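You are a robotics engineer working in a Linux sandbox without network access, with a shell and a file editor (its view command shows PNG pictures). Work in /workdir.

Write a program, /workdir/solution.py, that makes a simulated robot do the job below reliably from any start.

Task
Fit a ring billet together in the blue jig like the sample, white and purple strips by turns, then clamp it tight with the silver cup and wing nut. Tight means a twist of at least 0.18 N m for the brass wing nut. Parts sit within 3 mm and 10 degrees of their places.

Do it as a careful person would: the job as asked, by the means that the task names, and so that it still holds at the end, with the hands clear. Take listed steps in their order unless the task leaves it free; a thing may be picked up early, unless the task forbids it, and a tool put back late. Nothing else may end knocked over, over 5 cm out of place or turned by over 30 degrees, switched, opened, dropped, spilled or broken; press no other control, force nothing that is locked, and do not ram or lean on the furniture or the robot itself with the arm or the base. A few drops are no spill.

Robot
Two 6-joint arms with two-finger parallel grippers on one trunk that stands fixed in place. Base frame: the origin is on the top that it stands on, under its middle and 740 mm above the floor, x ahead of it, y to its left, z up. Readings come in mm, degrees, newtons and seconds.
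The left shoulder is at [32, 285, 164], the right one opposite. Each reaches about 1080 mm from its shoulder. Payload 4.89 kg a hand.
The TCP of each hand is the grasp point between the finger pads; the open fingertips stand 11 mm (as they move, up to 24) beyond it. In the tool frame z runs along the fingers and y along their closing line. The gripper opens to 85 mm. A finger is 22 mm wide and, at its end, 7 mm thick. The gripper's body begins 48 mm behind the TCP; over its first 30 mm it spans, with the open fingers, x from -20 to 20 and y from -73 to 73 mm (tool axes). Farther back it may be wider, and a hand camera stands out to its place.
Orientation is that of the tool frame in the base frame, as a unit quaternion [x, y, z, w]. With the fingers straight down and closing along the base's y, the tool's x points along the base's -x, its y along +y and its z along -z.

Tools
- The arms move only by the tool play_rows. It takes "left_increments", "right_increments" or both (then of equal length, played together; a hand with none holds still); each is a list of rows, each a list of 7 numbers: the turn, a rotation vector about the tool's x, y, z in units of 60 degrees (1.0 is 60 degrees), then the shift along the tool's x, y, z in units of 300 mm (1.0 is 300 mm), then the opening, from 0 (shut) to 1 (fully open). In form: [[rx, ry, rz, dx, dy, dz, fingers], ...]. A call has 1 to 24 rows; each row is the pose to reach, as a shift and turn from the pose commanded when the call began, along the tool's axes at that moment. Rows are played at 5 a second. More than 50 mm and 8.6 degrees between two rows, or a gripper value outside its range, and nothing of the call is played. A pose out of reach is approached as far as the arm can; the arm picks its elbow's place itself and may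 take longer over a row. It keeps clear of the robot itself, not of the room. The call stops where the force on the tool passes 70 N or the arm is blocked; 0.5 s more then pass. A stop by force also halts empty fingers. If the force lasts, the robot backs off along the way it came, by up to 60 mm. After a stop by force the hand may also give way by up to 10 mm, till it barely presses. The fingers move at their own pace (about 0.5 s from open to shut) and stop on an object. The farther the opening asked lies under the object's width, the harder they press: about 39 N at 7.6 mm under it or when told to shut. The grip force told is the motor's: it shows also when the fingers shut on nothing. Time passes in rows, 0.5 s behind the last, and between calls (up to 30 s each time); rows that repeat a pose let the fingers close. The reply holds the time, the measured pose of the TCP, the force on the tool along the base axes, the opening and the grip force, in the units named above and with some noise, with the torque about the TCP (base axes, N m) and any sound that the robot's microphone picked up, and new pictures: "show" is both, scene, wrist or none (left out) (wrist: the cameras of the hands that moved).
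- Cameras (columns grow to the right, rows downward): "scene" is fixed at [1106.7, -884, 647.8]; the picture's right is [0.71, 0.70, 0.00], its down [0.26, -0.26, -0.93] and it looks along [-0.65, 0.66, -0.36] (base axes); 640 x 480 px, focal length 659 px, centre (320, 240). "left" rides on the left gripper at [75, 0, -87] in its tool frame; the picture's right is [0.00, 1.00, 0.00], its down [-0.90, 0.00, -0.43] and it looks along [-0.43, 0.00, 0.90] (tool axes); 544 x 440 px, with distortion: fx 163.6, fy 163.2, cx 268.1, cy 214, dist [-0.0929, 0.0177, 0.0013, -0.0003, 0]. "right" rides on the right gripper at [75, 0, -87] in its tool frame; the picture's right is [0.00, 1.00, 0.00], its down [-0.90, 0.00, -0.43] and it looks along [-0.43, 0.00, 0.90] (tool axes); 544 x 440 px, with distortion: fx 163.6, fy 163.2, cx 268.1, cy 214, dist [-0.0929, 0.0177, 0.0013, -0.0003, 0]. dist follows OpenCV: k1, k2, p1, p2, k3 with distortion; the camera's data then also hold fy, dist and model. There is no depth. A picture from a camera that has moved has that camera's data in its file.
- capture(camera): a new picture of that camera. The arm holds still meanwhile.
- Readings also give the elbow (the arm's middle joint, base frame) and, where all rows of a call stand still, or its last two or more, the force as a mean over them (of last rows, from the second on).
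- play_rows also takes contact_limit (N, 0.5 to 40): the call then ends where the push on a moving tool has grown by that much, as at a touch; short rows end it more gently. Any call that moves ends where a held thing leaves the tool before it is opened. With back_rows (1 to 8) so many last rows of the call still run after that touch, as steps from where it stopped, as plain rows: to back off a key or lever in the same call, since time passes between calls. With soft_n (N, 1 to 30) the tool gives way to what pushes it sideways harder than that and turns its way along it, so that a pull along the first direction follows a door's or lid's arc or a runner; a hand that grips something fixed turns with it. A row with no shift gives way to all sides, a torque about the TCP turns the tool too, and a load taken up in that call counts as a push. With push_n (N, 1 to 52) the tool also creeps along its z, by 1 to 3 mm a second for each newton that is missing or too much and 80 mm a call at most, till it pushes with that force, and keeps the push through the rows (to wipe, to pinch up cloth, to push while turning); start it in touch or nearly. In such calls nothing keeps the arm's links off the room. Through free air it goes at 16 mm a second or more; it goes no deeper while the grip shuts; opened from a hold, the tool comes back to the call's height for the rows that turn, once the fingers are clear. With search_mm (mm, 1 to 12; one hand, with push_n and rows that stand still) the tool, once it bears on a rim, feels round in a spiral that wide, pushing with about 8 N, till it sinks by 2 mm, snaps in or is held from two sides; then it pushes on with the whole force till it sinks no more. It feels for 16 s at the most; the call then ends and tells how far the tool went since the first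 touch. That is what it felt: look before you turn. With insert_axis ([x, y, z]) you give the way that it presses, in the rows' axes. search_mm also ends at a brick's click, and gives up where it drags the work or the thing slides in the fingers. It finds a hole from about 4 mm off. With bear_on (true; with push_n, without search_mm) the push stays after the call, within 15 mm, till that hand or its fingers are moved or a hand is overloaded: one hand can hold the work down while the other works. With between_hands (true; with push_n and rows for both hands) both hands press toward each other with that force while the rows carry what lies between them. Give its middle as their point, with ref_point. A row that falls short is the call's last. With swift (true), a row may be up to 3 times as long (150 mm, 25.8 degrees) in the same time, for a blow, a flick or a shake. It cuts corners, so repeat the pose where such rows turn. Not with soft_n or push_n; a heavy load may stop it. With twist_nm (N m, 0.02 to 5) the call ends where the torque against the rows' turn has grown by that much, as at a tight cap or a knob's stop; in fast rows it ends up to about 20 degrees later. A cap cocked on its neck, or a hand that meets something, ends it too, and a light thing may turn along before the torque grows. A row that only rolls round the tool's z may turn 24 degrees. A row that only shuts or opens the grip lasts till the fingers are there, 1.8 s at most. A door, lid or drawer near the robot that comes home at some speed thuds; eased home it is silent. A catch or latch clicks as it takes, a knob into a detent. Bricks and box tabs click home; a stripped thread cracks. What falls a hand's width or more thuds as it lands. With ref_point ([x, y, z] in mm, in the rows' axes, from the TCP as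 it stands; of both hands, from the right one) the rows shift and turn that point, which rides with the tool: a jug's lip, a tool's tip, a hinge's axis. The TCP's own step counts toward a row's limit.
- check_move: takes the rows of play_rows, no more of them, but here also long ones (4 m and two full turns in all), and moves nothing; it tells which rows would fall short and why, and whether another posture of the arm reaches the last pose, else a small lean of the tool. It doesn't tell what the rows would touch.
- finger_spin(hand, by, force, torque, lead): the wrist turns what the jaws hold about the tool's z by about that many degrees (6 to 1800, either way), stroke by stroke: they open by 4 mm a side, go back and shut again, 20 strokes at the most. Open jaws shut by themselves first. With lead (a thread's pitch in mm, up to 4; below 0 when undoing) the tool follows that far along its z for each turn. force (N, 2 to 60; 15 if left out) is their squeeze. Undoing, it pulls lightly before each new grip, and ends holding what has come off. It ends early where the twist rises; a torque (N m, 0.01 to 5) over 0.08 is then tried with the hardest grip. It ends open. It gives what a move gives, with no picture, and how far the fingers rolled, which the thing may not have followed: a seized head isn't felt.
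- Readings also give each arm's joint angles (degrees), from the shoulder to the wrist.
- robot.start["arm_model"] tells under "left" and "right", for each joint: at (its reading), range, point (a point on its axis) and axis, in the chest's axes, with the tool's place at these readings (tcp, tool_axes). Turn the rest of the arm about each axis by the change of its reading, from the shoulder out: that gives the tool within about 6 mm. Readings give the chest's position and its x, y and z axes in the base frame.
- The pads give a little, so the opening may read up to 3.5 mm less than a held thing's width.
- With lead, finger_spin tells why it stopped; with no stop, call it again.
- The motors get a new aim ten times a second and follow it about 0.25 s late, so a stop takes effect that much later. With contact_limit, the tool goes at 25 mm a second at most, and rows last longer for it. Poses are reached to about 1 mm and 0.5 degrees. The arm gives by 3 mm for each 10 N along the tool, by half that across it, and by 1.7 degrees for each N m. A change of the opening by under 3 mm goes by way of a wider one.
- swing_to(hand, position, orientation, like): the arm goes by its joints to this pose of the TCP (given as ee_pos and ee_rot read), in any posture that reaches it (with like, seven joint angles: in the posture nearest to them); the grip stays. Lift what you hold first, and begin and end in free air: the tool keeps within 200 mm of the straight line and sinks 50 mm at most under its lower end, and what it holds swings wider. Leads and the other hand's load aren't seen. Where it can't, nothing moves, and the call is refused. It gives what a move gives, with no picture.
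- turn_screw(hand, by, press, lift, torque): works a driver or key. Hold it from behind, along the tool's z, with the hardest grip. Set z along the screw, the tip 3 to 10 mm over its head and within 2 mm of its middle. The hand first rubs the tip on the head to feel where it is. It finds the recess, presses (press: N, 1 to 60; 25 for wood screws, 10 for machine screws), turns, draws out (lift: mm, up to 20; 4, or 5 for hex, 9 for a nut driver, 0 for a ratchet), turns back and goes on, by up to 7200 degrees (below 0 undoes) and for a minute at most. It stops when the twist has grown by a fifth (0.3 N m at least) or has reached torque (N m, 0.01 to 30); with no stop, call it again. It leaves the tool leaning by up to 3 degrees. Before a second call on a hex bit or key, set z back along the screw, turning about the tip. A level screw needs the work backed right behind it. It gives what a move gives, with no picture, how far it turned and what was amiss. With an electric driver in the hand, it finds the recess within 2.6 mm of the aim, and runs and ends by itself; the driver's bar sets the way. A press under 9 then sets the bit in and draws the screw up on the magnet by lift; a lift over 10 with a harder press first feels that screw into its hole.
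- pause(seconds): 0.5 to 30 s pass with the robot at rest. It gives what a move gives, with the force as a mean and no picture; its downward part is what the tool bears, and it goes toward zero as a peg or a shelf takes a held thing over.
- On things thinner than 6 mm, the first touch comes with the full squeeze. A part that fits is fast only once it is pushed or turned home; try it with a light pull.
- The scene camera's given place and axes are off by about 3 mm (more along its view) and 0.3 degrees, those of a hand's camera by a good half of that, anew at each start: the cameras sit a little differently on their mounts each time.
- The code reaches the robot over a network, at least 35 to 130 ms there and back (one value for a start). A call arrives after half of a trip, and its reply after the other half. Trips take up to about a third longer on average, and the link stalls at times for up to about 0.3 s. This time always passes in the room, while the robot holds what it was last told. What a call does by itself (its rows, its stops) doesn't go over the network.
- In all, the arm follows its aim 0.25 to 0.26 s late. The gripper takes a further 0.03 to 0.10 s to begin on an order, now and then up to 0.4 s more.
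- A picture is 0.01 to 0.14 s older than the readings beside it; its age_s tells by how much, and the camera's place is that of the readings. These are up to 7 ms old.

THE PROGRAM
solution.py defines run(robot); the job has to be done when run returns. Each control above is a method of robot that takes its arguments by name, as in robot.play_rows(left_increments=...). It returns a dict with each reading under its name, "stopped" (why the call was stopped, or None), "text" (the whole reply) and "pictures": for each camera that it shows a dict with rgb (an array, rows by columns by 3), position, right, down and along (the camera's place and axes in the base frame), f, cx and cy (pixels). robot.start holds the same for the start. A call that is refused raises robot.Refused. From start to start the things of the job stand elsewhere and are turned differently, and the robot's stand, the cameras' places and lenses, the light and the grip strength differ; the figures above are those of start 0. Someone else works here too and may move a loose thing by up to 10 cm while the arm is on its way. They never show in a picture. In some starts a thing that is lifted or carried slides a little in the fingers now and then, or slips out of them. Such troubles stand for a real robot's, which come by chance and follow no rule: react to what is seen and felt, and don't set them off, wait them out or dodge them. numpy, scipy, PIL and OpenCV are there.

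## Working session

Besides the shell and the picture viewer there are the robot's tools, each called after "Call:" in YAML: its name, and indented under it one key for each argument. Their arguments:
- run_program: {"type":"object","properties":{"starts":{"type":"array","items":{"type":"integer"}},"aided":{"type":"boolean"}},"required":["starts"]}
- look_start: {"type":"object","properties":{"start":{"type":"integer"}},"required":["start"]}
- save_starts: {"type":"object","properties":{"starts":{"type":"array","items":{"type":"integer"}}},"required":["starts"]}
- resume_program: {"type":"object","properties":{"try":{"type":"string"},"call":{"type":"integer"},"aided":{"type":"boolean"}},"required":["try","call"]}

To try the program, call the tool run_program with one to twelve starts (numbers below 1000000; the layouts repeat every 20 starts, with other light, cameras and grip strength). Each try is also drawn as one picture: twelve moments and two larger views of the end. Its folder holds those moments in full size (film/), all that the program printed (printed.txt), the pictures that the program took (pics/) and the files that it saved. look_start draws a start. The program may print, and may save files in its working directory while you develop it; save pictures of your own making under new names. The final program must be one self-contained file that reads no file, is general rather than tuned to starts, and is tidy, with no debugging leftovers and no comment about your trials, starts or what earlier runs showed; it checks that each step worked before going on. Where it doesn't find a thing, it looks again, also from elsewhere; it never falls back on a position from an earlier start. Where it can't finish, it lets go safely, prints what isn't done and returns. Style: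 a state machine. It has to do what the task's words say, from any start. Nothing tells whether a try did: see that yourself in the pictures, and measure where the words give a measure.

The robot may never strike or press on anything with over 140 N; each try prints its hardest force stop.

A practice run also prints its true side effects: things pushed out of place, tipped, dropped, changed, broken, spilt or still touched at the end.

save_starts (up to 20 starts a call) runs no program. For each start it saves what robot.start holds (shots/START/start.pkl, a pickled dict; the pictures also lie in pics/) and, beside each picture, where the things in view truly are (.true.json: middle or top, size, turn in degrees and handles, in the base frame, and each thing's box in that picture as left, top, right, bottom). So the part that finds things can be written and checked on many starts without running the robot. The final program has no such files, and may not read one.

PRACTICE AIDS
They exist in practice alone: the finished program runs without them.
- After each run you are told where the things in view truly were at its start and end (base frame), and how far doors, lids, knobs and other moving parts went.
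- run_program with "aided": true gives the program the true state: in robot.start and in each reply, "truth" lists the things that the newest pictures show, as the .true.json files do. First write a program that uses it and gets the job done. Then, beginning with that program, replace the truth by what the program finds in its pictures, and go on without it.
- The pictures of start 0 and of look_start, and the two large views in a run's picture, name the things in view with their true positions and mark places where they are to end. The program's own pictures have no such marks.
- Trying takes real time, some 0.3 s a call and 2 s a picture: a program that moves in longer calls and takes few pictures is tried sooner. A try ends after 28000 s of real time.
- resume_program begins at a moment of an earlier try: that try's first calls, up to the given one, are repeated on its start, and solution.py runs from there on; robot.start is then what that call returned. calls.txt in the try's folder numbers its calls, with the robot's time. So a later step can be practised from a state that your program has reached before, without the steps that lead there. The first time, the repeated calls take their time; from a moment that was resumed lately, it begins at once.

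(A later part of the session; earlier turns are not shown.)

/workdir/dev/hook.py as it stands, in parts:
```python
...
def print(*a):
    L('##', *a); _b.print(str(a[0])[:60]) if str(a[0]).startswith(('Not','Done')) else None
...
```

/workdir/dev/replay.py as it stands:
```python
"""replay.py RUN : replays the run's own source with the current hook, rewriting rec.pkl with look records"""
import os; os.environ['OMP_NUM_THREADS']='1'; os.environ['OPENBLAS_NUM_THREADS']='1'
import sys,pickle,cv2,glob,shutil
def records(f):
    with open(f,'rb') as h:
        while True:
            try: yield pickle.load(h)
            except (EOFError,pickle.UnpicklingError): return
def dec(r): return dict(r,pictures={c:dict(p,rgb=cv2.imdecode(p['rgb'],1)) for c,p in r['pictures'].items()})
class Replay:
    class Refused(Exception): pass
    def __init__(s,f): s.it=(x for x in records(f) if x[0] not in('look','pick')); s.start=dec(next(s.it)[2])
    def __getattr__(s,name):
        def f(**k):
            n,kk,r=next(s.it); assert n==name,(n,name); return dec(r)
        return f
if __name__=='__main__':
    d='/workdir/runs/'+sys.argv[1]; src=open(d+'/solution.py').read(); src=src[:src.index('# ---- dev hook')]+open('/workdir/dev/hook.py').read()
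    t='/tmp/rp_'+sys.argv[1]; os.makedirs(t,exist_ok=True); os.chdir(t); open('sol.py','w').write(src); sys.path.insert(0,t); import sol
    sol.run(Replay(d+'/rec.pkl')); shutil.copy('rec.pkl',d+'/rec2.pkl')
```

Call:
run_program:
  starts: [320,323,325,328,331,332,336,338,343,345,348,356]

```text
start 320: the program ran to its end; ended at 598 s after 398 calls; force stops 0; side effects: none; picture: runs/025_start320/film.png
truly, at the start (base frame, mm): blue billet jig middle [298.0, -3.0, 64.0], turned -135.0 degrees; slotted black core middle [138.0, -140.0, 30.0], turned -146.0 degrees; white maple strip middle [304.0, -195.0, 46.0], turned 90.0 degrees; purple purpleheart strip middle [304.0, -150.0, 46.0], turned 90.0 degrees; white maple strip middle [250.0, -150.0, 46.0], turned 90.0 degrees; purple purpleheart strip middle [304.0, -105.0, 46.0], turned 90.0 degrees; white maple strip middle [250.0, -105.0, 46.0], turned 90.0 degrees; purple purpleheart strip middle [250.0, -195.0, 46.0], turned 90.0 degrees; silver clamp cup middle [397.0, 172.0, 8.0], turned -118.0 degrees; brass wing nut middle [248.0, 335.0, 10.0], turned 169.0 degrees; glued sample billet middle [232.0, 210.0, 46.0], turned 90.0 degrees
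truly, at the end (base frame, mm): blue billet jig middle [298.0, -3.0, 64.0], turned -137.0 degrees; slotted black core middle [298.0, -3.0, 55.0], turned -148.0 degrees; purple purpleheart strip middle [298.0, -17.0, 62.0], turned 92.0 degrees; white maple strip middle [310.0, -10.0, 62.0], turned 153.0 degrees; purple purpleheart strip middle [310.0, 5.0, 62.0], turned 122.0 degrees; silver clamp cup middle [297.0, -3.0, 98.0], turned -118.0 degrees; brass wing nut middle [298.0, -3.0, 116.0], turned -112.0 degrees
core: in place
white strip: in place
purple strip: in place
white strip: in place
purple strip: in place
white strip: in place
purple strip: in place
cup: in place
wing nut: it is no longer there
Done: billet clamped with 0.29 N m

start 323: the program ran to its end; ended at 599 s after 415 calls; force stops 0; side effects: none; picture: runs/025_start323/film.png
truly, at the start (base frame, mm): blue billet jig middle [282.0, 110.0, 64.0], turned 90.0 degrees; slotted black core middle [407.0, 54.0, 30.0], turned -109.0 degrees; white maple strip middle [304.0, -95.0, 46.0], turned 90.0 degrees; purple purpleheart strip middle [304.0, -50.0, 46.0], turned 90.0 degrees; white maple strip middle [250.0, -50.0, 46.0], turned 90.0 degrees; purple purpleheart strip middle [304.0, -5.0, 46.0], turned 90.0 degrees; white maple strip middle [250.0, -5.0, 46.0], turned 90.0 degrees; purple purpleheart strip middle [250.0, -95.0, 46.0], turned 90.0 degrees; silver clamp cup middle [420.0, 141.0, 8.0], turned 126.0 degrees; brass wing nut middle [357.0, 361.0, 12.0], turned -80.0 degrees; glued sample billet middle [232.0, 310.0, 46.0], turned 90.0 degrees; ring billet board middle [282.0, 110.0, 16.0], turned 90.0 degrees
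truly, at the end (base frame, mm): blue billet jig middle [282.0, 111.0, 64.0], turned 82.0 degrees; slotted black core middle [282.0, 111.0, 55.0], turned -114.0 degrees; white maple strip middle [296.0, 112.0, 62.0], turned 96.0 degrees; purple purpleheart strip middle [290.0, 99.0, 62.0], turned 37.0 degrees; white maple strip middle [276.0, 98.0, 62.0], turned 68.0 degrees; silver clamp cup middle [282.0, 111.0, 98.0], turned 105.0 degrees; brass wing nut middle [282.0, 111.0, 116.0], turned 71.0 degrees
core: in place
white strip: in place
purple strip: in place
white strip: in place
purple strip: in place
white strip: in place
purple strip: in place
cup: in place
Done: billet clamped with 0.28 N m

start 325: the program ran to its end; ended at 616 s after 430 calls; force stops 0; side effects: none; picture: runs/025_start325/film.png
truly, at the start (base frame, mm): blue billet jig middle [332.0, 60.0, 64.0], turned 90.0 degrees; slotted black core middle [193.0, 122.0, 18.0], turned 3.0 degrees; white maple strip middle [354.0, -145.0, 46.0], turned 90.0 degrees; purple purpleheart strip middle [354.0, -100.0, 46.0], turned 90.0 degrees; white maple strip middle [300.0, -100.0, 46.0], turned 90.0 degrees; purple purpleheart strip middle [354.0, -55.0, 46.0], turned 90.0 degrees; white maple strip middle [300.0, -55.0, 46.0], turned 90.0 degrees; purple purpleheart strip middle [300.0, -145.0, 46.0], turned 90.0 degrees; silver clamp cup middle [490.0, 135.0, 8.0], turned -40.0 degrees; brass wing nut middle [510.0, 216.0, 10.0], turned 85.0 degrees; glued sample billet middle [282.0, 260.0, 46.0], turned 90.0 degrees
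truly, at the end (base frame, mm): blue billet jig middle [332.0, 60.0, 64.0], turned 89.0 degrees; slotted black core middle [332.0, 60.0, 55.0], turned 24.0 degrees; purple purpleheart strip middle [343.0, 51.0, 62.0], turned 52.0 degrees; white maple strip middle [330.0, 45.0, 62.0], turned 82.0 degrees; silver clamp cup middle [332.0, 59.0, 98.0], turned -57.0 degrees; brass wing nut middle [332.0, 60.0, 116.0], turned -116.0 degrees
core: in place
white strip: in place
purple strip: in place
white strip: in place
purple strip: in place
white strip: in place
purple strip: in place
cup: in place
Done: billet clamped with 0.32 N m

start 328: the program ran to its end; ended at 628 s after 426 calls; force stops 0; side effects: none; picture: runs/025_start328/film.png
truly, at the start (base frame, mm): blue billet jig middle [332.0, 60.0, 64.0], turned 90.0 degrees; slotted black core middle [193.0, 99.0, 18.0], turned 6.0 degrees; white maple strip middle [354.0, -145.0, 46.0], turned 90.0 degrees; purple purpleheart strip middle [354.0, -100.0, 46.0], turned 90.0 degrees; white maple strip middle [300.0, -100.0, 46.0], turned 90.0 degrees; purple purpleheart strip middle [354.0, -55.0, 46.0], turned 90.0 degrees; white maple strip middle [300.0, -55.0, 46.0], turned 90.0 degrees; purple purpleheart strip middle [300.0, -145.0, 46.0], turned 90.0 degrees; silver clamp cup middle [420.0, 177.0, 16.0], turned -137.0 degrees; brass wing nut middle [390.0, 291.0, 19.0], turned 91.0 degrees; glued sample billet middle [282.0, 260.0, 46.0], turned 90.0 degrees; ring billet board middle [332.0, 60.0, 16.0], turned 90.0 degrees
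truly, at the end (base frame, mm): blue billet jig middle [332.0, 60.0, 64.0], turned 89.0 degrees; slotted black core middle [333.0, 60.0, 55.0], turned -60.0 degrees; white maple strip middle [340.0, 48.0, 62.0], turned 121.0 degrees; purple purpleheart strip middle [347.0, 60.0, 62.0], turned 90.0 degrees; purple purpleheart strip middle [325.0, 48.0, 62.0], turned 150.0 degrees; silver clamp cup middle [333.0, 60.0, 98.0], turned -155.0 degrees; brass wing nut middle [332.0, 60.0, 116.0], turned 91.0 degrees
core: it slipped out of the fingers
core: in place
white strip: in place
purple strip: in place
white strip: in place
purple strip: in place
white strip: in place
purple strip: in place
cup: in place
Done: billet clamped with 0.28 N m

start 331: the program ran to its end; ended at 533 s after 376 calls; force stops 0; side effects: none; picture: runs/025_start331/film.png
truly, at the start (base frame, mm): blue billet jig middle [259.0, 81.0, 64.0], turned -8.0 degrees; slotted black core middle [265.0, 442.0, 30.0], turned -30.0 degrees; white maple strip middle [304.0, -95.0, 46.0], turned 90.0 degrees; purple purpleheart strip middle [304.0, -50.0, 46.0], turned 90.0 degrees; white maple strip middle [250.0, -50.0, 46.0], turned 90.0 degrees; purple purpleheart strip middle [304.0, -5.0, 46.0], turned 90.0 degrees; white maple strip middle [250.0, -5.0, 46.0], turned 90.0 degrees; purple purpleheart strip middle [250.0, -95.0, 46.0], turned 90.0 degrees; silver clamp cup middle [415.0, 184.0, 8.0], turned -132.0 degrees; brass wing nut middle [314.0, 306.0, 19.0], turned -89.0 degrees; ring billet board middle [282.0, 110.0, 16.0], turned 90.0 degrees
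truly, at the end (base frame, mm): blue billet jig middle [259.0, 81.0, 64.0], turned -9.0 degrees; slotted black core middle [259.0, 82.0, 55.0], turned -107.0 degrees; white maple strip middle [255.0, 68.0, 62.0], turned 74.0 degrees; purple purpleheart strip middle [269.0, 71.0, 62.0], turned 136.0 degrees; white maple strip middle [273.0, 85.0, 62.0], turned 104.0 degrees; silver clamp cup middle [259.0, 82.0, 98.0], turned -164.0 degrees; brass wing nut middle [259.0, 81.0, 116.0], turned -89.0 degrees
core: in place
white strip: in place
purple strip: in place
white strip: in place
purple strip: in place
white strip: in place
purple strip: in place
cup: in place
Done: billet clamped with 0.28 N m

start 332: the program ran to its end; ended at 644 s after 423 calls; force stops 0; side effects: none; picture: runs/025_start332/film.png
truly, at the start (base frame, mm): blue billet jig middle [282.0, 10.0, 64.0], turned 90.0 degrees; slotted black core middle [433.0, -117.0, 30.0], turned 24.0 degrees; white maple strip middle [304.0, -195.0, 46.0], turned 90.0 degrees; purple purpleheart strip middle [304.0, -150.0, 46.0], turned 90.0 degrees; white maple strip middle [250.0, -150.0, 46.0], turned 90.0 degrees; purple purpleheart strip middle [304.0, -105.0, 46.0], turned 90.0 degrees; white maple strip middle [250.0, -105.0, 46.0], turned 90.0 degrees; purple purpleheart strip middle [250.0, -195.0, 46.0], turned 90.0 degrees; silver clamp cup middle [333.0, 163.0, 17.0], turned -53.0 degrees; brass wing nut middle [248.0, 336.0, 10.0], turned 60.0 degrees; glued sample billet middle [232.0, 210.0, 46.0], turned 90.0 degrees; ring billet board middle [282.0, 10.0, 16.0], turned 90.0 degrees
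truly, at the end (base frame, mm): blue billet jig middle [282.0, 10.0, 64.0], turned 68.0 degrees; slotted black core middle [282.0, 10.0, 55.0], turned 16.0 degrees; purple purpleheart strip middle [279.0, -4.0, 62.0], turned 79.0 degrees; white maple strip middle [293.0, 0.0, 62.0], turned 46.0 degrees; purple purpleheart strip middle [296.0, 13.0, 62.0], turned 106.0 degrees; silver clamp cup middle [282.0, 11.0, 98.0], turned -93.0 degrees; brass wing nut middle [282.0, 10.0, 116.0], turned 46.0 degrees
core: in place
white strip: in place
purple strip: in place
white strip: in place
purple strip: in place
white strip: in place
purple strip: in place
cup: in place
wing nut: put down for a better grasp
Done: billet clamped with 0.34 N m

start 336: the program ran to its end; ended at 586 s after 408 calls; force stops 0; side effects: none; picture: runs/025_start336/film.png
truly, at the start (base frame, mm): blue billet jig middle [269.0, -69.0, 64.0], turned -102.0 degrees; slotted black core middle [419.0, -93.0, 18.0], turned -94.0 degrees; white maple strip middle [304.0, -245.0, 46.0], turned 90.0 degrees; purple purpleheart strip middle [304.0, -200.0, 46.0], turned 90.0 degrees; white maple strip middle [250.0, -200.0, 46.0], turned 90.0 degrees; purple purpleheart strip middle [304.0, -155.0, 46.0], turned 90.0 degrees; white maple strip middle [250.0, -155.0, 46.0], turned 90.0 degrees; purple purpleheart strip middle [250.0, -245.0, 46.0], turned 90.0 degrees; silver clamp cup middle [365.0, 88.0, 17.0], turned -113.0 degrees; brass wing nut middle [295.0, 193.0, 19.0], turned 112.0 degrees; ring billet board middle [282.0, -40.0, 16.0], turned 90.0 degrees; glued sample billet middle [232.0, 160.0, 46.0], turned 90.0 degrees
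truly, at the end (base frame, mm): blue billet jig middle [269.0, -69.0, 64.0], turned -103.0 degrees; slotted black core middle [269.0, -68.0, 55.0], turned -137.0 degrees; white maple strip middle [280.0, -59.0, 62.0], turned 132.0 degrees; purple purpleheart strip middle [283.0, -73.0, 62.0], turned 73.0 degrees; white maple strip middle [255.0, -64.0, 62.0], turned 163.0 degrees; purple purpleheart strip middle [258.0, -78.0, 62.0], turned 132.0 degrees; white maple strip middle [272.0, -82.0, 62.0], turned 102.0 degrees; purple purpleheart strip middle [266.0, -54.0, 62.0], turned 104.0 degrees; silver clamp cup middle [269.0, -68.0, 98.0], turned -117.0 degrees; brass wing nut middle [269.0, -69.0, 116.0], turned 162.0 degrees
core: in place
white strip: in place
purple strip: in place
white strip: in place
purple strip: in place
white strip: in place
purple strip: in place
cup: in place
wing nut: put down for a better grasp
Done: billet clamped with 0.29 N m

start 338: the program ran to its end; ended at 596 s after 400 calls; force stops 0; side effects: none; picture: runs/025_start338/film.png
truly, at the start (base frame, mm): blue billet jig middle [348.0, -8.0, 64.0], turned 37.0 degrees; slotted black core middle [211.0, 54.0, 30.0], turned -173.0 degrees; white maple strip middle [354.0, -195.0, 46.0], turned 90.0 degrees; purple purpleheart strip middle [354.0, -150.0, 46.0], turned 90.0 degrees; white maple strip middle [300.0, -150.0, 46.0], turned 90.0 degrees; purple purpleheart strip middle [354.0, -105.0, 46.0], turned 90.0 degrees; white maple strip middle [300.0, -105.0, 46.0], turned 90.0 degrees; purple purpleheart strip middle [300.0, -195.0, 46.0], turned 90.0 degrees; silver clamp cup middle [384.0, 128.0, 17.0], turned -119.0 degrees;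 brass wing nut middle [460.0, 109.0, 10.0], turned -151.0 degrees; glued sample billet middle [282.0, 210.0, 46.0], turned 90.0 degrees
truly, at the end (base frame, mm): blue billet jig middle [347.0, -7.0, 64.0], turned 35.0 degrees; slotted black core middle [347.0, -7.0, 55.0], turned -164.0 degrees; white maple strip middle [343.0, -21.0, 62.0], turned 75.0 degrees; purple purpleheart strip middle [357.0, -17.0, 62.0], turned 137.0 degrees; white maple strip middle [361.0, -3.0, 62.0], turned 109.0 degrees; silver clamp cup middle [347.0, -7.0, 98.0], turned -139.0 degrees; brass wing nut middle [347.0, -7.0, 116.0], turned 71.0 degrees
core: in place
white strip: in place
purple strip: in place
white strip: in place
purple strip: in place
white strip: in place
purple strip: in place
cup: in place
Done: billet clamped with 0.31 N m

start 343: the program ran to its end; ended at 610 s after 392 calls; force stops 0; side effects: none; picture: runs/025_start343/film.png
truly, at the start (base frame, mm): blue billet jig middle [282.0, 110.0, 64.0], turned 90.0 degrees; slotted black core middle [407.0, 54.0, 30.0], turned -109.0 degrees; white maple strip middle [304.0, -95.0, 46.0], turned 90.0 degrees; purple purpleheart strip middle [304.0, -50.0, 46.0], turned 90.0 degrees; white maple strip middle [250.0, -50.0, 46.0], turned 90.0 degrees; purple purpleheart strip middle [304.0, -5.0, 46.0], turned 90.0 degrees; white maple strip middle [250.0, -5.0, 46.0], turned 90.0 degrees; purple purpleheart strip middle [250.0, -95.0, 46.0], turned 90.0 degrees; silver clamp cup middle [420.0, 141.0, 8.0], turned 126.0 degrees; brass wing nut middle [357.0, 361.0, 12.0], turned -80.0 degrees; glued sample billet middle [232.0, 310.0, 46.0], turned 90.0 degrees; ring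 billet board middle [282.0, 110.0, 16.0], turned 90.0 degrees
truly, at the end (base frame, mm): blue billet jig middle [282.0, 110.0, 64.0], turned 87.0 degrees; slotted black core middle [281.0, 109.0, 55.0], turned -112.0 degrees; white maple strip middle [296.0, 112.0, 62.0], turned 98.0 degrees; white maple strip middle [276.0, 96.0, 62.0], turned 158.0 degrees; purple purpleheart strip middle [290.0, 98.0, 62.0], turned 39.0 degrees; silver clamp cup middle [282.0, 110.0, 98.0], turned 108.0 degrees; brass wing nut middle [282.0, 110.0, 116.0], turned -105.0 degrees
core: in place
white strip: in place
purple strip: in place
white strip: in place
purple strip: in place
white strip: in place
purple strip: in place
cup: in place
Done: billet clamped with 0.29 N m

start 345: the program ran to its end; ended at 565 s after 392 calls; force stops 0; side effects: none; picture: runs/025_start345/film.png
truly, at the start (base frame, mm): blue billet jig middle [332.0, 60.0, 64.0], turned 90.0 degrees; slotted black core middle [193.0, 122.0, 18.0], turned 3.0 degrees; white maple strip middle [354.0, -145.0, 46.0], turned 90.0 degrees; purple purpleheart strip middle [354.0, -100.0, 46.0], turned 90.0 degrees; white maple strip middle [300.0, -100.0, 46.0], turned 90.0 degrees; purple purpleheart strip middle [354.0, -55.0, 46.0], turned 90.0 degrees; white maple strip middle [300.0, -55.0, 46.0], turned 90.0 degrees; purple purpleheart strip middle [300.0, -145.0, 46.0], turned 90.0 degrees; silver clamp cup middle [490.0, 135.0, 8.0], turned -40.0 degrees; brass wing nut middle [510.0, 216.0, 10.0], turned 85.0 degrees; glued sample billet middle [282.0, 260.0, 46.0], turned 90.0 degrees; ring billet board middle [332.0, 60.0, 16.0], turned 90.0 degrees
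truly, at the end (base frame, mm): blue billet jig middle [332.0, 60.0, 64.0], turned 89.0 degrees; slotted black core middle [333.0, 59.0, 55.0], turned 30.0 degrees; purple purpleheart strip middle [345.0, 67.0, 62.0], turned 119.0 degrees; white maple strip middle [345.0, 52.0, 62.0], turned 59.0 degrees; purple purpleheart strip middle [332.0, 45.0, 62.0], turned 89.0 degrees; silver clamp cup middle [332.0, 59.0, 98.0], turned -64.0 degrees; brass wing nut middle [332.0, 60.0, 116.0], turned 83.0 degrees
core: in place
white strip: in place
purple strip: in place
white strip: in place
purple strip: in place
white strip: in place
purple strip: in place
cup: it is no longer there
cup: in place
Done: billet clamped with 0.29 N m

start 348: the program ran to its end; ended at 615 s after 406 calls; force stops 0; side effects: none; picture: runs/025_start348/film.png
truly, at the start (base frame, mm): blue billet jig middle [332.0, 60.0, 64.0], turned 90.0 degrees; slotted black core middle [193.0, 99.0, 18.0], turned 6.0 degrees; white maple strip middle [354.0, -145.0, 46.0], turned 90.0 degrees; purple purpleheart strip middle [354.0, -100.0, 46.0], turned 90.0 degrees; white maple strip middle [300.0, -100.0, 46.0], turned 90.0 degrees; purple purpleheart strip middle [354.0, -55.0, 46.0], turned 90.0 degrees; white maple strip middle [300.0, -55.0, 46.0], turned 90.0 degrees; purple purpleheart strip middle [300.0, -145.0, 46.0], turned 90.0 degrees; silver clamp cup middle [420.0, 177.0, 16.0], turned -137.0 degrees; brass wing nut middle [390.0, 291.0, 19.0], turned 91.0 degrees; glued sample billet middle [282.0, 260.0, 46.0], turned 90.0 degrees; ring billet board middle [332.0, 60.0, 16.0], turned 90.0 degrees
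truly, at the end (base frame, mm): blue billet jig middle [332.0, 60.0, 64.0], turned 86.0 degrees; slotted black core middle [331.0, 61.0, 55.0], turned 117.0 degrees; purple purpleheart strip middle [346.0, 60.0, 62.0], turned 87.0 degrees; white maple strip middle [338.0, 47.0, 62.0], turned 117.0 degrees; purple purpleheart strip middle [323.0, 49.0, 62.0], turned 58.0 degrees; silver clamp cup middle [331.0, 61.0, 98.0], turned -159.0 degrees; brass wing nut middle [332.0, 60.0, 116.0], turned 74.0 degrees
core: it is no longer there
core: in place
white strip: in place
purple strip: in place
white strip: in place
purple strip: in place
white strip: in place
purple strip: in place
cup: in place
Done: billet clamped with 0.33 N m

start 356: the program ran to its end; ended at 614 s after 402 calls; force stops 0; side effects: none; picture: runs/025_start356/film.png
truly, at the start (base frame, mm): blue billet jig middle [269.0, -69.0, 64.0], turned -102.0 degrees; slotted black core middle [419.0, -93.0, 18.0], turned -94.0 degrees; white maple strip middle [304.0, -245.0, 46.0], turned 90.0 degrees; purple purpleheart strip middle [304.0, -200.0, 46.0], turned 90.0 degrees; white maple strip middle [250.0, -200.0, 46.0], turned 90.0 degrees; purple purpleheart strip middle [304.0, -155.0, 46.0], turned 90.0 degrees; white maple strip middle [250.0, -155.0, 46.0], turned 90.0 degrees; purple purpleheart strip middle [250.0, -245.0, 46.0], turned 90.0 degrees; silver clamp cup middle [365.0, 88.0, 17.0], turned -113.0 degrees; brass wing nut middle [295.0, 193.0, 19.0], turned 112.0 degrees; ring billet board middle [282.0, -40.0, 16.0], turned 90.0 degrees; glued sample billet middle [232.0, 160.0, 46.0], turned 90.0 degrees
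truly, at the end (base frame, mm): blue billet jig middle [269.0, -69.0, 64.0], turned -103.0 degrees; slotted black core middle [269.0, -69.0, 55.0], turned -135.0 degrees; white maple strip middle [279.0, -58.0, 62.0], turned 135.0 degrees; purple purpleheart strip middle [282.0, -72.0, 62.0], turned 73.0 degrees; white maple strip middle [255.0, -65.0, 62.0], turned 163.0 degrees; purple purpleheart strip middle [258.0, -79.0, 62.0], turned 133.0 degrees; white maple strip middle [272.0, -82.0, 62.0], turned 104.0 degrees; purple purpleheart strip middle [265.0, -55.0, 62.0], turned 106.0 degrees; silver clamp cup middle [268.0, -69.0, 98.0], turned -119.0 degrees; brass wing nut middle [269.0, -69.0, 116.0], turned 157.0 degrees
core: in place
white strip: in place
purple strip: in place
white strip: in place
purple strip: in place
white strip: in place
purple strip: in place
cup: in place
wing nut: put down for a better grasp
Done: billet clamped with 0.28 N m
```

```bash
cd /workdir; tail -75 runs/025_start332/calls.txt | awk '{printf "%s:%s:%s  ", $1,$2,$4; for(i=5;i<=NF;i++) printf "%s ",$i} END{print ""}'; cat dev/hook.py; cat dev/t33.py; ls runs/025_start332/pics | grep png | tail -14; for r in runs/02[45]_*; do echo -n "$r "; tail -45 $r/calls.txt | awk '{d=$2-p; p=$2; if(d>1.5&&d<1.75)n++} END{print n}'; done
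```

```text
349:523.8:play_rows  350:524.9:play_rows  351:526.0:play_rows  352:527.0:play_rows  353:528.1:play_rows  354:529.2:play_rows  355:531.8:play_rows  356:533.5:play_rows  357:535.7:play_rows  358:536.8:play_rows  359:538.0:play_rows  360:540.6:play_rows  361:542.1:play_rows  362:544.3:play_rows  363:545.4:play_rows  364:546.5:play_rows  365:547.5:play_rows  366:548.8:play_rows  367:551.4:play_rows  368:552.4:play_rows  369:554.8:play_rows  370:555.9:play_rows  371:556.9:play_rows  372:558.2:play_rows  373:560.7:play_rows  374:562.1:play_rows  375:564.5:play_rows  376:565.6:play_rows  377:566.9:play_rows  378:569.4:play_rows  379:570.5:play_rows  380:572.9:play_rows  381:574.0:play_rows  382:575.0:play_rows  383:576.1:play_rows  384:577.2:play_rows  385:578.4:play_rows  386:583.7:play_rows  387:584.8:play_rows  388:587.0:play_rows  389:588.1:play_rows  390:589.1:play_rows  391:590.2:play_rows  392:591.3:play_rows  393:592.6:play_rows  394:597.8:play_rows  395:599.3:play_rows  396:601.5:play_rows  397:602.6:play_rows  398:603.7:play_rows  399:604.8:play_rows  400:605.8:play_rows  401:606.9:play_rows  402:609.1:play_rows  403:610.7:play_rows  404:612.4:play_rows  405:614.8:play_rows  406:617.3:play_rows  407:619.0:play_rows  408:620.6:play_rows  409:622.3:play_rows  410:624.0:play_rows  411:625.6:play_rows  412:627.4:play_rows  413:629.8:play_rows  414:631.5:play_rows  415:633.1:play_rows  416:634.9:play_rows  417:636.4:play_rows  418:637.8:play_rows  419:638.0:capture  420:639.5:play_rows  421:639.7:capture  422:639.9:capture  423:644.4:play_rows  


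# ---- dev hook (not part of the final program) ----
import pickle as _pk, time as _t, builtins as _b, traceback as _tb, os as _os
np.set_printoptions(precision=1, suppress=True, linewidth=220)
_LOG = None
def L(*a):
    _b.print(*a, file=_LOG, flush=True)
def print(*a):
    L('##', *a); _b.print(str(a[0])[:60]) if str(a[0]).startswith(('Not','Done')) else None
class Rec:
    def __init__(s, robot):
        s._r = robot; s.start = robot.start; s.Refused = robot.Refused; s.n = 0; s.truth = robot.start.get('truth', []); s.f = open('rec.pkl', 'wb'); s.put('start', {}, robot.start)
    def put(s, name, k, r):
        r = dict(r); r['pictures'] = {c: dict(p, rgb=cv2.imencode('.png', np.asarray(p['rgb']))[1]) for c, p in (r.get('pictures') or {}).items()}
        _pk.dump((name, k, r), s.f); s.f.flush()
    def __getattr__(s, name):
        def f(**k):
            r = getattr(s._r, name)(**k); s.n += 1; s.put(name, k, r); note(s, name, k, r)
            return r
        return f
def note(s, name, k, r):
    if r.get('truth'): s.truth = r['truth']
    if name == 'play_rows':
        h = 'left' if 'left_increments' in k else 'right'; o = {a: b for a, b in k.items() if 'incr' not in a}
        ex = [l[:110] for l in r['text'].split('\n') if not l.startswith(('time_s', 'left', 'right', 'chest', 'hardest', 'stops so')) and 'as much as was asked' not in l]
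        if set(o) - {'contact_limit'} or r['stopped'] or any('rows' not in l[:24] for l in ex) or abs(r[h + '_wrist_torque'][2]) > .08 or np.linalg.norm(r[h + '_ft_force']) > 4:
            L('     c%d' % s.n, h[0], r[h + '_ee_pos'], 'F', r[h + '_ft_force'], 'Tz', r[h + '_wrist_torque'][2], 'w', r[h + '_gripper_width'], o, 'STOP' if r['stopped'] else '', ex)
def ps(kind, p):
    if p is None: return 'None'
    c = apply(p, kind.shape.middle); s = '%s tilt %.1f yaw %.1f' % (c, tilt_of(p), heading(p[:, 0]))
    T = [t for t in _R.truth if kind.name.split()[0] in t['name'].split()]
    if T:
        t = min(T, key=lambda t: np.linalg.norm(c - t['centre'])); s += ' | err %s tilt %s yaw %s' % (c - t['centre'], t['tilt'], t['yaw'])
    return s
def _wrap(owner, name, after):
    f = owner[name] if isinstance(owner, dict) else getattr(owner, name)
    def g(*a, **k):
        t0 = _t.process_time(); r = f(*a, **k); m = after(r, *a, **k)
        if m: L('   ', name, m, '(%.1fs)' % (_t.process_time() - t0))
        return r
    owner.__setitem__(name, g) if isinstance(owner, dict) else setattr(owner, name, g)
def _state(name):
    f = getattr(Job, name)
    def g(self):
        _ST[0] = name; L('%s %s c%d t=%.0f real=%.0f cpu=%.0f' % (name.upper(), self.part.kind.name, _R.n, self.link.readings.get('time_s', -1), _t.time() - _T0, _t.process_time())); return f(self)
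    setattr(Job, name, g)
def _snap(job):
    b = job.bench
    return dict(board=b.board, jig=b.jig, parts=[(None if p.pose is None else p.pose.copy(), p.racked, p.fitted) for p in b.parts], part=b.parts.index(job.part),
                state=_ST[0], n=_R.n, mounts={k: c.mount for k, c in job.cameras.items()}, held=job.grasp and job.grasp.held, arm=job.arm.name,
                strayed=job.part.strayed, last={k: v for k, v in job.link.readings.items() if k not in ('pictures', 'text', 'truth')})
_ST = [None]
def instrument():
    look = Job.look
    def look2(self, *a, **k):
        v = look(self, *a, **k); _pk.dump(('look', _snap(self), None), _R.f); _R.f.flush(); return v
    Job.look = look2
    pick = Job.pick
    def pick2(self):
        _pk.dump(('pick', dict(_snap(self), truth=_R.truth), None), _R.f); return pick(self)
    Job.pick = pick2
    for st in State:
        if st is not State.END: _state(st.name.lower())
    _wrap(Bench, 'locate', lambda r, b, part, *a, **k: '%s %.2f %s' % (part.kind.name, r[0], ps(part.kind, r[1])))
    _wrap(Bench, 'find_in_jig', lambda r, b, part, *a, **k: '%.2f h=%.1f %s' % (r[0], b.height(r[1]), ps(part.kind, r[1])))
    _wrap(Bench, 'follow_billet', lambda r, b, *a: ps(BLACK_CORE, b.core.pose))
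    _wrap(Bench, 'follow_jig', lambda r, b, v: '%s %s %.2f' % (r, b.jig[:3, 3], support(JIG, b.jig, v, [(BOARD, b.board)] + b.standing())))
    _wrap(Bench, 'jig_is_there', lambda r, b, *a: '' if r else 'NO')
    _wrap(globals(), 'locate_near', lambda r, kind, pose, *a: '%.2f d=%.1f %s' % (r[0], distance(pose, r[1]), ps(kind, r[1])))
    _wrap(Bench, 'read_rack', lambda r, b, *a: str([p.kind.name[0] for p in b.strips if p.racked]))
    _wrap(globals(), 'locate_held', lambda r, kind, pose, tool, *a: '%.2f d=%s %s %s' % (r[0], (inverse(tool) @ r[1] - inverse(tool) @ pose)[:3, 3], turn_of(inverse(tool) @ r[1] @ inverse(pose) @ tool), ps(kind, r[1])))
    _wrap(globals(), 'calibrate', lambda r, v, *a: '%s %s %s' % (r[0][:2, 3], r[1][:2, 3], ' '.join('%.2f' % support(JIG, r[1], [x], [(BOARD, r[0])]) for x in v)))
    _wrap(Planner, 'grasp', lambda r, pl, part, lays: 'none' if r is None else '%s jig=%s w=%s/%s at %s pitch %.0f posture %s' % (r[0].arm.name, lays is None, r[0].width, r[0].opening, inverse(r[0].held)[:3, 3], tool_tilt(inverse(r[0].held)), r[0].arm.posture(r[1] @ inverse(r[0].held))))
_T0 = _t.time()
def run(robot):
    global _LOG, _R
    _LOG = open('log.txt', 'w'); _R = Rec(robot); instrument()
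    try: (globals().get('trial') or (lambda r: Job(r).run()))(_R)
    except Exception: L(_tb.format_exc()); _b.print(_tb.format_exc()[-300:])
import sys,re,glob,os
from replay import records
for d in sorted(glob.glob('/workdir/runs/%s_start*'%sys.argv[1])):
    log=open(d+'/log.txt').read(); a=int(re.search(r'TIGHTEN wing nut c(\d+)',log).group(1)); b=int(re.search(r'INSPECT wing nut c(\d+)',log).group(1)); n=0; o=[]; ya=None
    for name,k,r in records(d+'/rec.pkl'):
        if name in('look','pick','start'): continue
        n+=1
        if a<=n<=b and name=='play_rows':
            h='left' if 'left_increments' in k else 'right'; T=r.get('truth',[]); y=lambda s:[t['yaw'] for t in T if s in t['name']]
            o.append('%.2f'%r[h+'_wrist_torque'][2]+('(%d)'%((y('wing')[0]-y('jig')[0])%360) if y('wing') and y('jig') else ''))
    print(d[-3:],' '.join(o))
300_scene.png
315_left.png
317_left.png
318_scene.png
320_left.png
321_scene.png
329_scene.png
330_left.png
342_left.png
344_left.png
345_scene.png
454_left.png
456_left.png
457_scene.png
runs/024_start301 14
runs/024_start302 2
runs/024_start304 7
runs/024_start306 14
runs/024_start307 11
runs/024_start309 5
runs/024_start310 3
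runs/024_start313 12
runs/024_start314 11
runs/024_start315 8
runs/024_start317 12
runs/024_start319 7
runs/025_start320 11
runs/025_start323 14
runs/025_start325 11
runs/025_start328 9
runs/025_start331 7
runs/025_start332 9
runs/025_start336 7
runs/025_start338 16
runs/025_start343 13
runs/025_start345 3
runs/025_start348 12
runs/025_start356 13
```

```bash
cd /workdir && cat > solution.py <<'E'
def run(robot):
    s = robot.start
    print({k: s[k] for k in s if k.startswith('left') and 'elbow' not in k}, s.get('stopped'))
    r = robot.capture(camera='scene')
    print([(t['name'][:12], t['yaw'], t['centre'][2]) for t in r.get('truth', []) if 'strip' not in t['name']])
E
python3 dev/t33.py 022; python3 dev/t33.py 021 2>/dev/null; python3 dev/t33.py 023 2>/dev/null
```

```text
201 -0.03(355) 0.09(353) 0.16(351) 0.21(350) 0.21(348) 0.23(347) 0.24(347) 0.21(346) 0.15(346) 0.00(346) 0.03(346)
207 0.01(7) 0.07(4) 0.18(2) 0.16(1) 0.17(1) 0.11(0) 0.06(0) -0.01(0) 0.04(0) 0.11(0) 0.17(358) 0.24(356) 0.23(354) 0.28(352) -0.01(352) -0.01(352)
214 0.00(79) 0.04(76) 0.14(73) 0.24(72) 0.20(71) 0.20(70) 0.00(71) -0.01(71)
216 0.00(268) 0.16(266) 0.18(265) 0.12(264) 0.09(264) 0.08(264) 0.02(264) 0.06(263) 0.20(262) 0.29(259) 0.30(256) -0.02(257) 0.01(257)
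218 0.03(247) 0.16(246) 0.19(244) 0.17(243) 0.17(242) 0.20(242) 0.12(242) 0.09(241) 0.04(241) -0.01(241) 0.07(241) 0.17(240) 0.19(237) 0.24(234) 0.31(232) 0.00(233) 0.00(233)
219 0.03(89) 0.19(87) 0.17(86) 0.15(85) 0.12(85) 0.12(84) 0.06(84) 0.07(84) 0.04(84) 0.05(84) 0.16(82) 0.18(80) 0.19(77) 0.26(75) 0.28(72) 0.30(70) -0.04(71) -0.02(71)
```

Call:
resume_program:
  try: "025_start332"
  call: 403
  aided: true

```text
start 332: the program ran to its end; ended at 611 s after 1 calls; force stops 0; side effects: rb nut is still touched; picture: runs/026_start332/film.png
truly, at the start (base frame, mm): blue billet jig middle [282.0, 10.0, 64.0], turned 90.0 degrees; slotted black core middle [433.0, -117.0, 30.0], turned 24.0 degrees; white maple strip middle [304.0, -195.0, 46.0], turned 90.0 degrees; purple purpleheart strip middle [304.0, -150.0, 46.0], turned 90.0 degrees; white maple strip middle [250.0, -150.0, 46.0], turned 90.0 degrees; purple purpleheart strip middle [304.0, -105.0, 46.0], turned 90.0 degrees; white maple strip middle [250.0, -105.0, 46.0], turned 90.0 degrees; purple purpleheart strip middle [250.0, -195.0, 46.0], turned 90.0 degrees; silver clamp cup middle [333.0, 163.0, 17.0], turned -53.0 degrees; brass wing nut middle [248.0, 336.0, 10.0], turned 60.0 degrees; glued sample billet middle [232.0, 210.0, 46.0], turned 90.0 degrees; ring billet board middle [282.0, 10.0, 16.0], turned 90.0 degrees
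truly, at the end (base frame, mm): blue billet jig middle [282.0, 11.0, 64.0], turned 90.0 degrees; slotted black core middle [282.0, 10.0, 55.0], turned 38.0 degrees; white maple strip middle [280.0, 25.0, 62.0], turned 100.0 degrees; purple purpleheart strip middle [268.0, 16.0, 62.0], turned 159.0 degrees; purple purpleheart strip middle [284.0, -4.0, 62.0], turned 101.0 degrees; white maple strip middle [295.0, 5.0, 62.0], turned 67.0 degrees; purple purpleheart strip middle [293.0, 19.0, 62.0], turned 128.0 degrees; silver clamp cup middle [281.0, 11.0, 98.0], turned -71.0 degrees; brass wing nut middle [282.0, 11.0, 116.0], turned 77.0 degrees; ring billet board middle [282.0, 10.0, 16.0], turned 90.0 degrees; glued sample billet middle [232.0, 210.0, 46.0], turned 90.0 degrees; butt core holder middle [147.0, 10.0, -168.0], turned 90.0 degrees; black ring middle [182.0, 125.0, -240.0], turned 90.0 degrees; black ring middle [182.0, -105.0, -240.0], turned 90.0 degrees; cue butt board middle [132.0, 10.0, -247.0], turned 90.0 degrees; checked ring middle [182.0, 188.0, -239.0], turned 90.0 degrees
{'left_ee_pos': [281.8, 11.2, 133.7], 'left_ee_rot': [-0.408, 0.913, 0.0, 0.006], 'left_ft_force': [-1.0, -3.6, -0.7], 'left_mean force': [-1.17, -3.05, 0.02], 'left_wrist_torque': [-0.03, 0.03, 0.1], 'left_gripper_width': 16.8, 'left_grasp_force': 22.3, 'left_joint angles': [45.1, 2.2, 0.0, 120.8, 123.3, 90.6, 93.3], "left joints allow a turn about the tool's z of": [260.0, -80.0]} None
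[('blue billet ', 90.0, 64.0), ('slotted blac', 38.0, 55.0), ('silver clamp', -71.0, 98.0), ('brass wing n', 77.0, 116.0), ('ring billet ', 90.0, 16.0), ('glued sample', 90.0, 46.0), ('butt core ho', 90.0, -168.0), ('black ring', 90.0, -240.0), ('black ring', 90.0, -240.0), ('cue butt boa', 90.0, -247.0)]
```

```bash
cd /workdir && cat > solution.py <<'E'
def run(robot):
    for i in range(16):
        r = robot.play_rows(left_increments=[[0,0,3/60,0,0,0,0]]*5)
        t = r['left_wrist_torque'][2]
        c = robot.capture(camera='scene')
        y = lambda s: [x['yaw'] for x in c.get('truth', []) if s in x['name']][0]
        print(i, t, r['left_gripper_width'], r['left_grasp_force'], r['left_mean force'], r['left_joint angles'][-1], 'jig', y('jig'), 'rel', y('wing') - y('jig'))
E
```

```text
(no output)
```

Call:
resume_program:
  try: "025_start332"
  call: 403
  aided: true

```text
start 332: the program ran to its end; ended at 642 s after 32 calls; force stops 0; side effects: rb nut is still touched; picture: runs/027_start332/film.png
truly, at the start (base frame, mm): blue billet jig middle [282.0, 10.0, 64.0], turned 90.0 degrees; slotted black core middle [433.0, -117.0, 30.0], turned 24.0 degrees; white maple strip middle [304.0, -195.0, 46.0], turned 90.0 degrees; purple purpleheart strip middle [304.0, -150.0, 46.0], turned 90.0 degrees; white maple strip middle [250.0, -150.0, 46.0], turned 90.0 degrees; purple purpleheart strip middle [304.0, -105.0, 46.0], turned 90.0 degrees; white maple strip middle [250.0, -105.0, 46.0], turned 90.0 degrees; purple purpleheart strip middle [250.0, -195.0, 46.0], turned 90.0 degrees; silver clamp cup middle [333.0, 163.0, 17.0], turned -53.0 degrees; brass wing nut middle [248.0, 336.0, 10.0], turned 60.0 degrees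; glued sample billet middle [232.0, 210.0, 46.0], turned 90.0 degrees; ring billet board middle [282.0, 10.0, 16.0], turned 90.0 degrees
truly, at the end (base frame, mm): blue billet jig middle [282.0, 11.0, 64.0], turned 65.0 degrees; slotted black core middle [283.0, 11.0, 55.0], turned 13.0 degrees; white maple strip middle [268.0, 7.0, 62.0], turned 105.0 degrees; purple purpleheart strip middle [278.0, -3.0, 62.0], turned 76.0 degrees; white maple strip middle [292.0, 0.0, 62.0], turned 43.0 degrees; purple purpleheart strip middle [296.0, 14.0, 62.0], turned 103.0 degrees; silver clamp cup middle [282.0, 12.0, 98.0], turned -96.0 degrees; brass wing nut middle [283.0, 11.0, 116.0], turned 31.0 degrees; ring billet board middle [282.0, 10.0, 16.0], turned 90.0 degrees; glued sample billet middle [232.0, 210.0, 46.0], turned 90.0 degrees; butt core holder middle [147.0, 10.0, -168.0], turned 90.0 degrees; black ring middle [182.0, 125.0, -240.0], turned 90.0 degrees; black ring middle [182.0, -105.0, -240.0], turned 90.0 degrees; cue butt board middle [132.0, 10.0, -247.0], turned 90.0 degrees; checked ring middle [182.0, 188.0, -239.0], turned 90.0 degrees; checked ring middle [182.0, -168.0, -239.0], turned 90.0 degrees
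0 0.24 16.8 22.3 [-0.57, -0.22, 0.15] 90.3 jig 90.0 rel -16.0
1 0.26 16.8 22.0 [-0.59, -0.14, 0.19] 87.7 jig 89.0 rel -17.0
2 0.3 16.8 21.7 [0.07, -0.02, 0.05] 84.2 jig 88.0 rel -19.0
3 0.33 16.8 21.8 [0.01, 0.17, -0.31] 81.4 jig 87.0 rel -21.0
4 0.34 16.8 21.8 [-0.36, -0.27, 0.52] 78.6 jig 86.0 rel -23.0
5 0.41 16.8 21.9 [-0.48, 0.24, 0.27] 75.8 jig 86.0 rel -25.0
6 0.4 16.8 21.3 [-0.06, 0.02, 0.19] 72.7 jig 85.0 rel -27.0
7 0.36 17.3 22.2 [0.56, -0.62, -0.17] 69.7 jig 83.0 rel -28.0
8 0.43 17.3 21.4 [-0.35, 0.18, 0.41] 66.9 jig 82.0 rel -30.0
9 0.38 17.3 21.6 [-0.85, 0.97, 0.29] 64.0 jig 80.0 rel -31.0
10 0.34 17.3 21.8 [0.96, 2.34, 0.95] 60.6 jig 77.0 rel -31.0
11 0.44 17.3 22.0 [-0.21, 0.48, 0.4] 57.8 jig 75.0 rel -32.0
12 0.44 17.3 21.7 [-0.07, 0.21, 0.11] 54.9 jig 74.0 rel -34.0
13 0.31 17.3 21.7 [-0.14, -0.79, 0.16] 51.5 jig 71.0 rel -34.0
14 0.26 17.0 22.0 [-1.75, 0.27, 0.19] 48.3 jig 68.0 rel -35.0
15 0.34 17.0 21.7 [0.25, 0.0, -0.2] 45.7 jig 65.0 rel -34.0
```

```bash
cd /workdir && cat > solution.py <<'E'
def run(robot):
    s = robot.start
    print({k[5:]: s[k] for k in s if k.startswith('left_') and 'elbow' not in k}, s.get('stopped'), [l for l in s['text'].split('\n') if not l.startswith(('left','right','chest'))])
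E
```

```text
(no output)
```

Call:
resume_program:
  try: "025_start332"
  call: 406

```text
start 332: the program ran to its end; ended at 617 s after 0 calls; force stops 0; side effects: rb nut is still touched; picture: runs/028_start332/film.png
truly, at the start (base frame, mm): blue billet jig middle [282.0, 10.0, 64.0], turned 90.0 degrees; slotted black core middle [433.0, -117.0, 30.0], turned 24.0 degrees; white maple strip middle [304.0, -195.0, 46.0], turned 90.0 degrees; purple purpleheart strip middle [304.0, -150.0, 46.0], turned 90.0 degrees; white maple strip middle [250.0, -150.0, 46.0], turned 90.0 degrees; purple purpleheart strip middle [304.0, -105.0, 46.0], turned 90.0 degrees; white maple strip middle [250.0, -105.0, 46.0], turned 90.0 degrees; purple purpleheart strip middle [250.0, -195.0, 46.0], turned 90.0 degrees; silver clamp cup middle [333.0, 163.0, 17.0], turned -53.0 degrees; brass wing nut middle [248.0, 336.0, 10.0], turned 60.0 degrees; glued sample billet middle [232.0, 210.0, 46.0], turned 90.0 degrees; ring billet board middle [282.0, 10.0, 16.0], turned 90.0 degrees
truly, at the end (base frame, mm): blue billet jig middle [282.0, 11.0, 64.0], turned 87.0 degrees; slotted black core middle [282.0, 11.0, 55.0], turned 36.0 degrees; white maple strip middle [270.0, 2.0, 62.0], turned 128.0 degrees; purple purpleheart strip middle [283.0, -4.0, 62.0], turned 98.0 degrees; white maple strip middle [295.0, 5.0, 62.0], turned 65.0 degrees; purple purpleheart strip middle [293.0, 18.0, 62.0], turned 126.0 degrees; silver clamp cup middle [281.0, 11.0, 98.0], turned -73.0 degrees; brass wing nut middle [282.0, 11.0, 116.0], turned 69.0 degrees; ring billet board middle [282.0, 10.0, 16.0], turned 90.0 degrees; glued sample billet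 middle [232.0, 210.0, 46.0], turned 90.0 degrees; butt core holder middle [147.0, 10.0, -168.0], turned 90.0 degrees; black ring middle [182.0, 125.0, -240.0], turned 90.0 degrees; black ring middle [182.0, -105.0, -240.0], turned 90.0 degrees; cue butt board middle [132.0, 10.0, -247.0], turned 90.0 degrees; checked ring middle [182.0, 188.0, -239.0], turned 90.0 degrees; checked ring middle [182.0, -168.0, -239.0], turned 90.0 degrees
{'ee_pos': [281.7, 11.3, 133.7], 'ee_rot': [-0.337, 0.941, -0.002, 0.005], 'ft_force': [-0.1, -0.2, -1.6], 'mean force': [-0.49, 0.48, -0.44], 'wrist_torque': [-0.02, 0.04, 0.2], 'gripper_width': 16.8, 'grasp_force': 22.3, 'joint angles': [45.0, 2.1, 0.0, 121.0, 123.5, 90.5, 84.4]} None ['time_s: 617.3']
```

Call:
resume_program:
  try: "025_start332"
  call: 411

```text
start 332: the program ran to its end; ended at 626 s after 0 calls; force stops 0; side effects: rb nut is still touched; picture: runs/029_start332/film.png
truly, at the start (base frame, mm): blue billet jig middle [282.0, 10.0, 64.0], turned 90.0 degrees; slotted black core middle [433.0, -117.0, 30.0], turned 24.0 degrees; white maple strip middle [304.0, -195.0, 46.0], turned 90.0 degrees; purple purpleheart strip middle [304.0, -150.0, 46.0], turned 90.0 degrees; white maple strip middle [250.0, -150.0, 46.0], turned 90.0 degrees; purple purpleheart strip middle [304.0, -105.0, 46.0], turned 90.0 degrees; white maple strip middle [250.0, -105.0, 46.0], turned 90.0 degrees; purple purpleheart strip middle [250.0, -195.0, 46.0], turned 90.0 degrees; silver clamp cup middle [333.0, 163.0, 17.0], turned -53.0 degrees; brass wing nut middle [248.0, 336.0, 10.0], turned 60.0 degrees; glued sample billet middle [232.0, 210.0, 46.0], turned 90.0 degrees; ring billet board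 middle [282.0, 10.0, 16.0], turned 90.0 degrees
truly, at the end (base frame, mm): blue billet jig middle [281.0, 11.0, 64.0], turned 75.0 degrees; slotted black core middle [282.0, 10.0, 55.0], turned 24.0 degrees; white maple strip middle [268.0, 4.0, 62.0], turned 116.0 degrees; purple purpleheart strip middle [280.0, -4.0, 62.0], turned 86.0 degrees; white maple strip middle [293.0, 2.0, 62.0], turned 53.0 degrees; purple purpleheart strip middle [295.0, 16.0, 62.0], turned 114.0 degrees; silver clamp cup middle [281.0, 11.0, 98.0], turned -85.0 degrees; brass wing nut middle [281.0, 11.0, 116.0], turned 53.0 degrees; ring billet board middle [282.0, 10.0, 16.0], turned 90.0 degrees; glued sample billet middle [232.0, 210.0, 46.0], turned 90.0 degrees; butt core holder middle [147.0, 10.0, -168.0], turned 90.0 degrees; black ring middle [182.0, 125.0, -240.0], turned 90.0 degrees; black ring middle [182.0, -105.0, -240.0], turned 90.0 degrees; cue butt board middle [132.0, 10.0, -247.0], turned 90.0 degrees; checked ring middle [182.0, 188.0, -239.0], turned 90.0 degrees; checked ring middle [182.0, -168.0, -239.0], turned 90.0 degrees
{'ee_pos': [281.5, 10.8, 133.8], 'ee_rot': [-0.21, 0.978, 0.002, 0.005], 'ft_force': [-0.8, -0.8, -1.1], 'mean force': [-0.5, -0.31, -0.66], 'wrist_torque': [-0.02, 0.02, 0.18], 'gripper_width': 16.8, 'grasp_force': 22.3, 'joint angles': [45.1, 2.3, 0.0, 120.7, 123.1, 90.6, 69.4]} None ['time_s: 625.6']
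```

```bash
cd /workdir && cat > dev/t34.py <<'E'
import sys,glob
from replay import records
for d in sorted(glob.glob('/workdir/runs/%s_start*'%sys.argv[1]))[:3]:
    for name,k,r in records(d+'/rec.pkl'):
        if name=='play_rows' and 'twist_nm' in k and r['stopped']:
            h='left' if 'left_increments' in k else 'right'
            print(d[-3:], r['stopped'], r[h+'_wrist_torque'], [l for l in r['text'].split('\n') if not l.startswith(('left','right','chest'))])
E
python3 dev/t34.py 022
cat > solution.py <<'E'
def run(robot):
    def do(rows, **o):
        r = robot.play_rows(left_increments=[[0,0,a/60,0,0,0,0] for a in rows], **o)
        c = robot.capture(camera='scene')
        y = lambda s: [x['yaw'] for x in c.get('truth', []) if s in x['name']][0]
        print(rows[-1], o, r['left_wrist_torque'][2], r['left_gripper_width'], r['left_ee_pos'][2], r['left_joint angles'][-1], 'jig', y('jig'), 'rel', y('wing') - y('jig'), str(r['stopped'])[:150])
    do([0,0])
    for t in (0.22,0.26,0.3,0.34,0.38):
        do([2*i for i in range(1,25)], twist_nm=t)
E
```

```text
201 stopped in row 3 (left hand): the torque grew by the amount asked; the commanded pose is now the measured one [-0.02, 0.08, -0.03] ['time_s: 548.9', 'stopped in row 3 (left hand): the torque grew by the amount asked; the commanded pose is now the measured one']
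207 stopped in row 3 (left hand): the torque grew by the amount asked; the commanded pose is now the measured one [0.01, 0.08, 0.01] ['time_s: 554.0', 'stopped in row 3 (left hand): the torque grew by the amount asked; the commanded pose is now the measured one']
214 stopped in row 3 (left hand): the torque grew by the amount asked; the commanded pose is now the measured one [-0.03, -0.06, 0.0] ['time_s: 577.5', 'stopped in row 3 (left hand): the torque grew by the amount asked; the commanded pose is now the measured one']
```

Call:
resume_program:
  try: "025_start332"
  call: 402
  aided: true

```text
start 332: the program ran to its end; ended at 623 s after 12 calls; force stops 0; side effects: rb nut is still touched; picture: runs/030_start332/film.png
truly, at the start (base frame, mm): blue billet jig middle [282.0, 10.0, 64.0], turned 90.0 degrees; slotted black core middle [433.0, -117.0, 30.0], turned 24.0 degrees; white maple strip middle [304.0, -195.0, 46.0], turned 90.0 degrees; purple purpleheart strip middle [304.0, -150.0, 46.0], turned 90.0 degrees; white maple strip middle [250.0, -150.0, 46.0], turned 90.0 degrees; purple purpleheart strip middle [304.0, -105.0, 46.0], turned 90.0 degrees; white maple strip middle [250.0, -105.0, 46.0], turned 90.0 degrees; purple purpleheart strip middle [250.0, -195.0, 46.0], turned 90.0 degrees; silver clamp cup middle [333.0, 163.0, 17.0], turned -53.0 degrees; brass wing nut middle [248.0, 336.0, 10.0], turned 60.0 degrees; glued sample billet middle [232.0, 210.0, 46.0], turned 90.0 degrees; ring billet board middle [282.0, 10.0, 16.0], turned 90.0 degrees
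truly, at the end (base frame, mm): blue billet jig middle [282.0, 11.0, 64.0], turned 74.0 degrees; slotted black core middle [282.0, 11.0, 55.0], turned 23.0 degrees; white maple strip middle [284.0, 25.0, 62.0], turned 85.0 degrees; purple purpleheart strip middle [270.0, 19.0, 62.0], turned 143.0 degrees; purple purpleheart strip middle [280.0, -4.0, 62.0], turned 85.0 degrees; white maple strip middle [293.0, 2.0, 62.0], turned 52.0 degrees; purple purpleheart strip middle [295.0, 15.0, 62.0], turned 113.0 degrees; silver clamp cup middle [281.0, 11.0, 98.0], turned -87.0 degrees; brass wing nut middle [282.0, 11.0, 116.0], turned 43.0 degrees; ring billet board middle [282.0, 10.0, 16.0], turned 90.0 degrees; glued sample billet middle [232.0, 210.0, 46.0], turned 90.0 degrees; butt core holder middle [147.0, 10.0, -168.0], turned 90.0 degrees; black ring middle [182.0, 125.0, -240.0], turned 90.0 degrees; black ring middle [182.0, -105.0, -240.0], turned 90.0 degrees; cue butt board middle [132.0, 10.0, -247.0], turned 90.0 degrees; checked ring middle [182.0, 188.0, -239.0], turned 90.0 degrees
0 {} 0.04 16.8 133.6 95.9 jig 90.0 rel -11.0 None
48 {'twist_nm': 0.22} 0.04 16.8 133.6 91.4 jig 90.0 rel -15.0 stopped in row 4 (left hand): the torque grew by the amount asked; the commanded pose is now the measured one
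48 {'twist_nm': 0.26} 0.08 16.8 133.6 89.3 jig 90.0 rel -17.0 stopped in row 3 (left hand): the torque grew by the amount asked; the commanded pose is now the measured one
48 {'twist_nm': 0.3} 0.22 16.8 133.6 87.0 jig 90.0 rel -19.0 stopped in row 3 (left hand): the torque grew by the amount asked; the commanded pose is now the measured one
48 {'twist_nm': 0.34} 0.26 16.8 133.6 76.9 jig 87.0 rel -25.0 stopped in row 6 (left hand): the torque grew by the amount asked; the commanded pose is now the measured one
48 {'twist_nm': 0.38} 0.24 16.8 133.6 58.3 jig 74.0 rel -31.0 stopped in row 11 (left hand): the torque grew by the amount asked; the commanded pose is now the measured one
```

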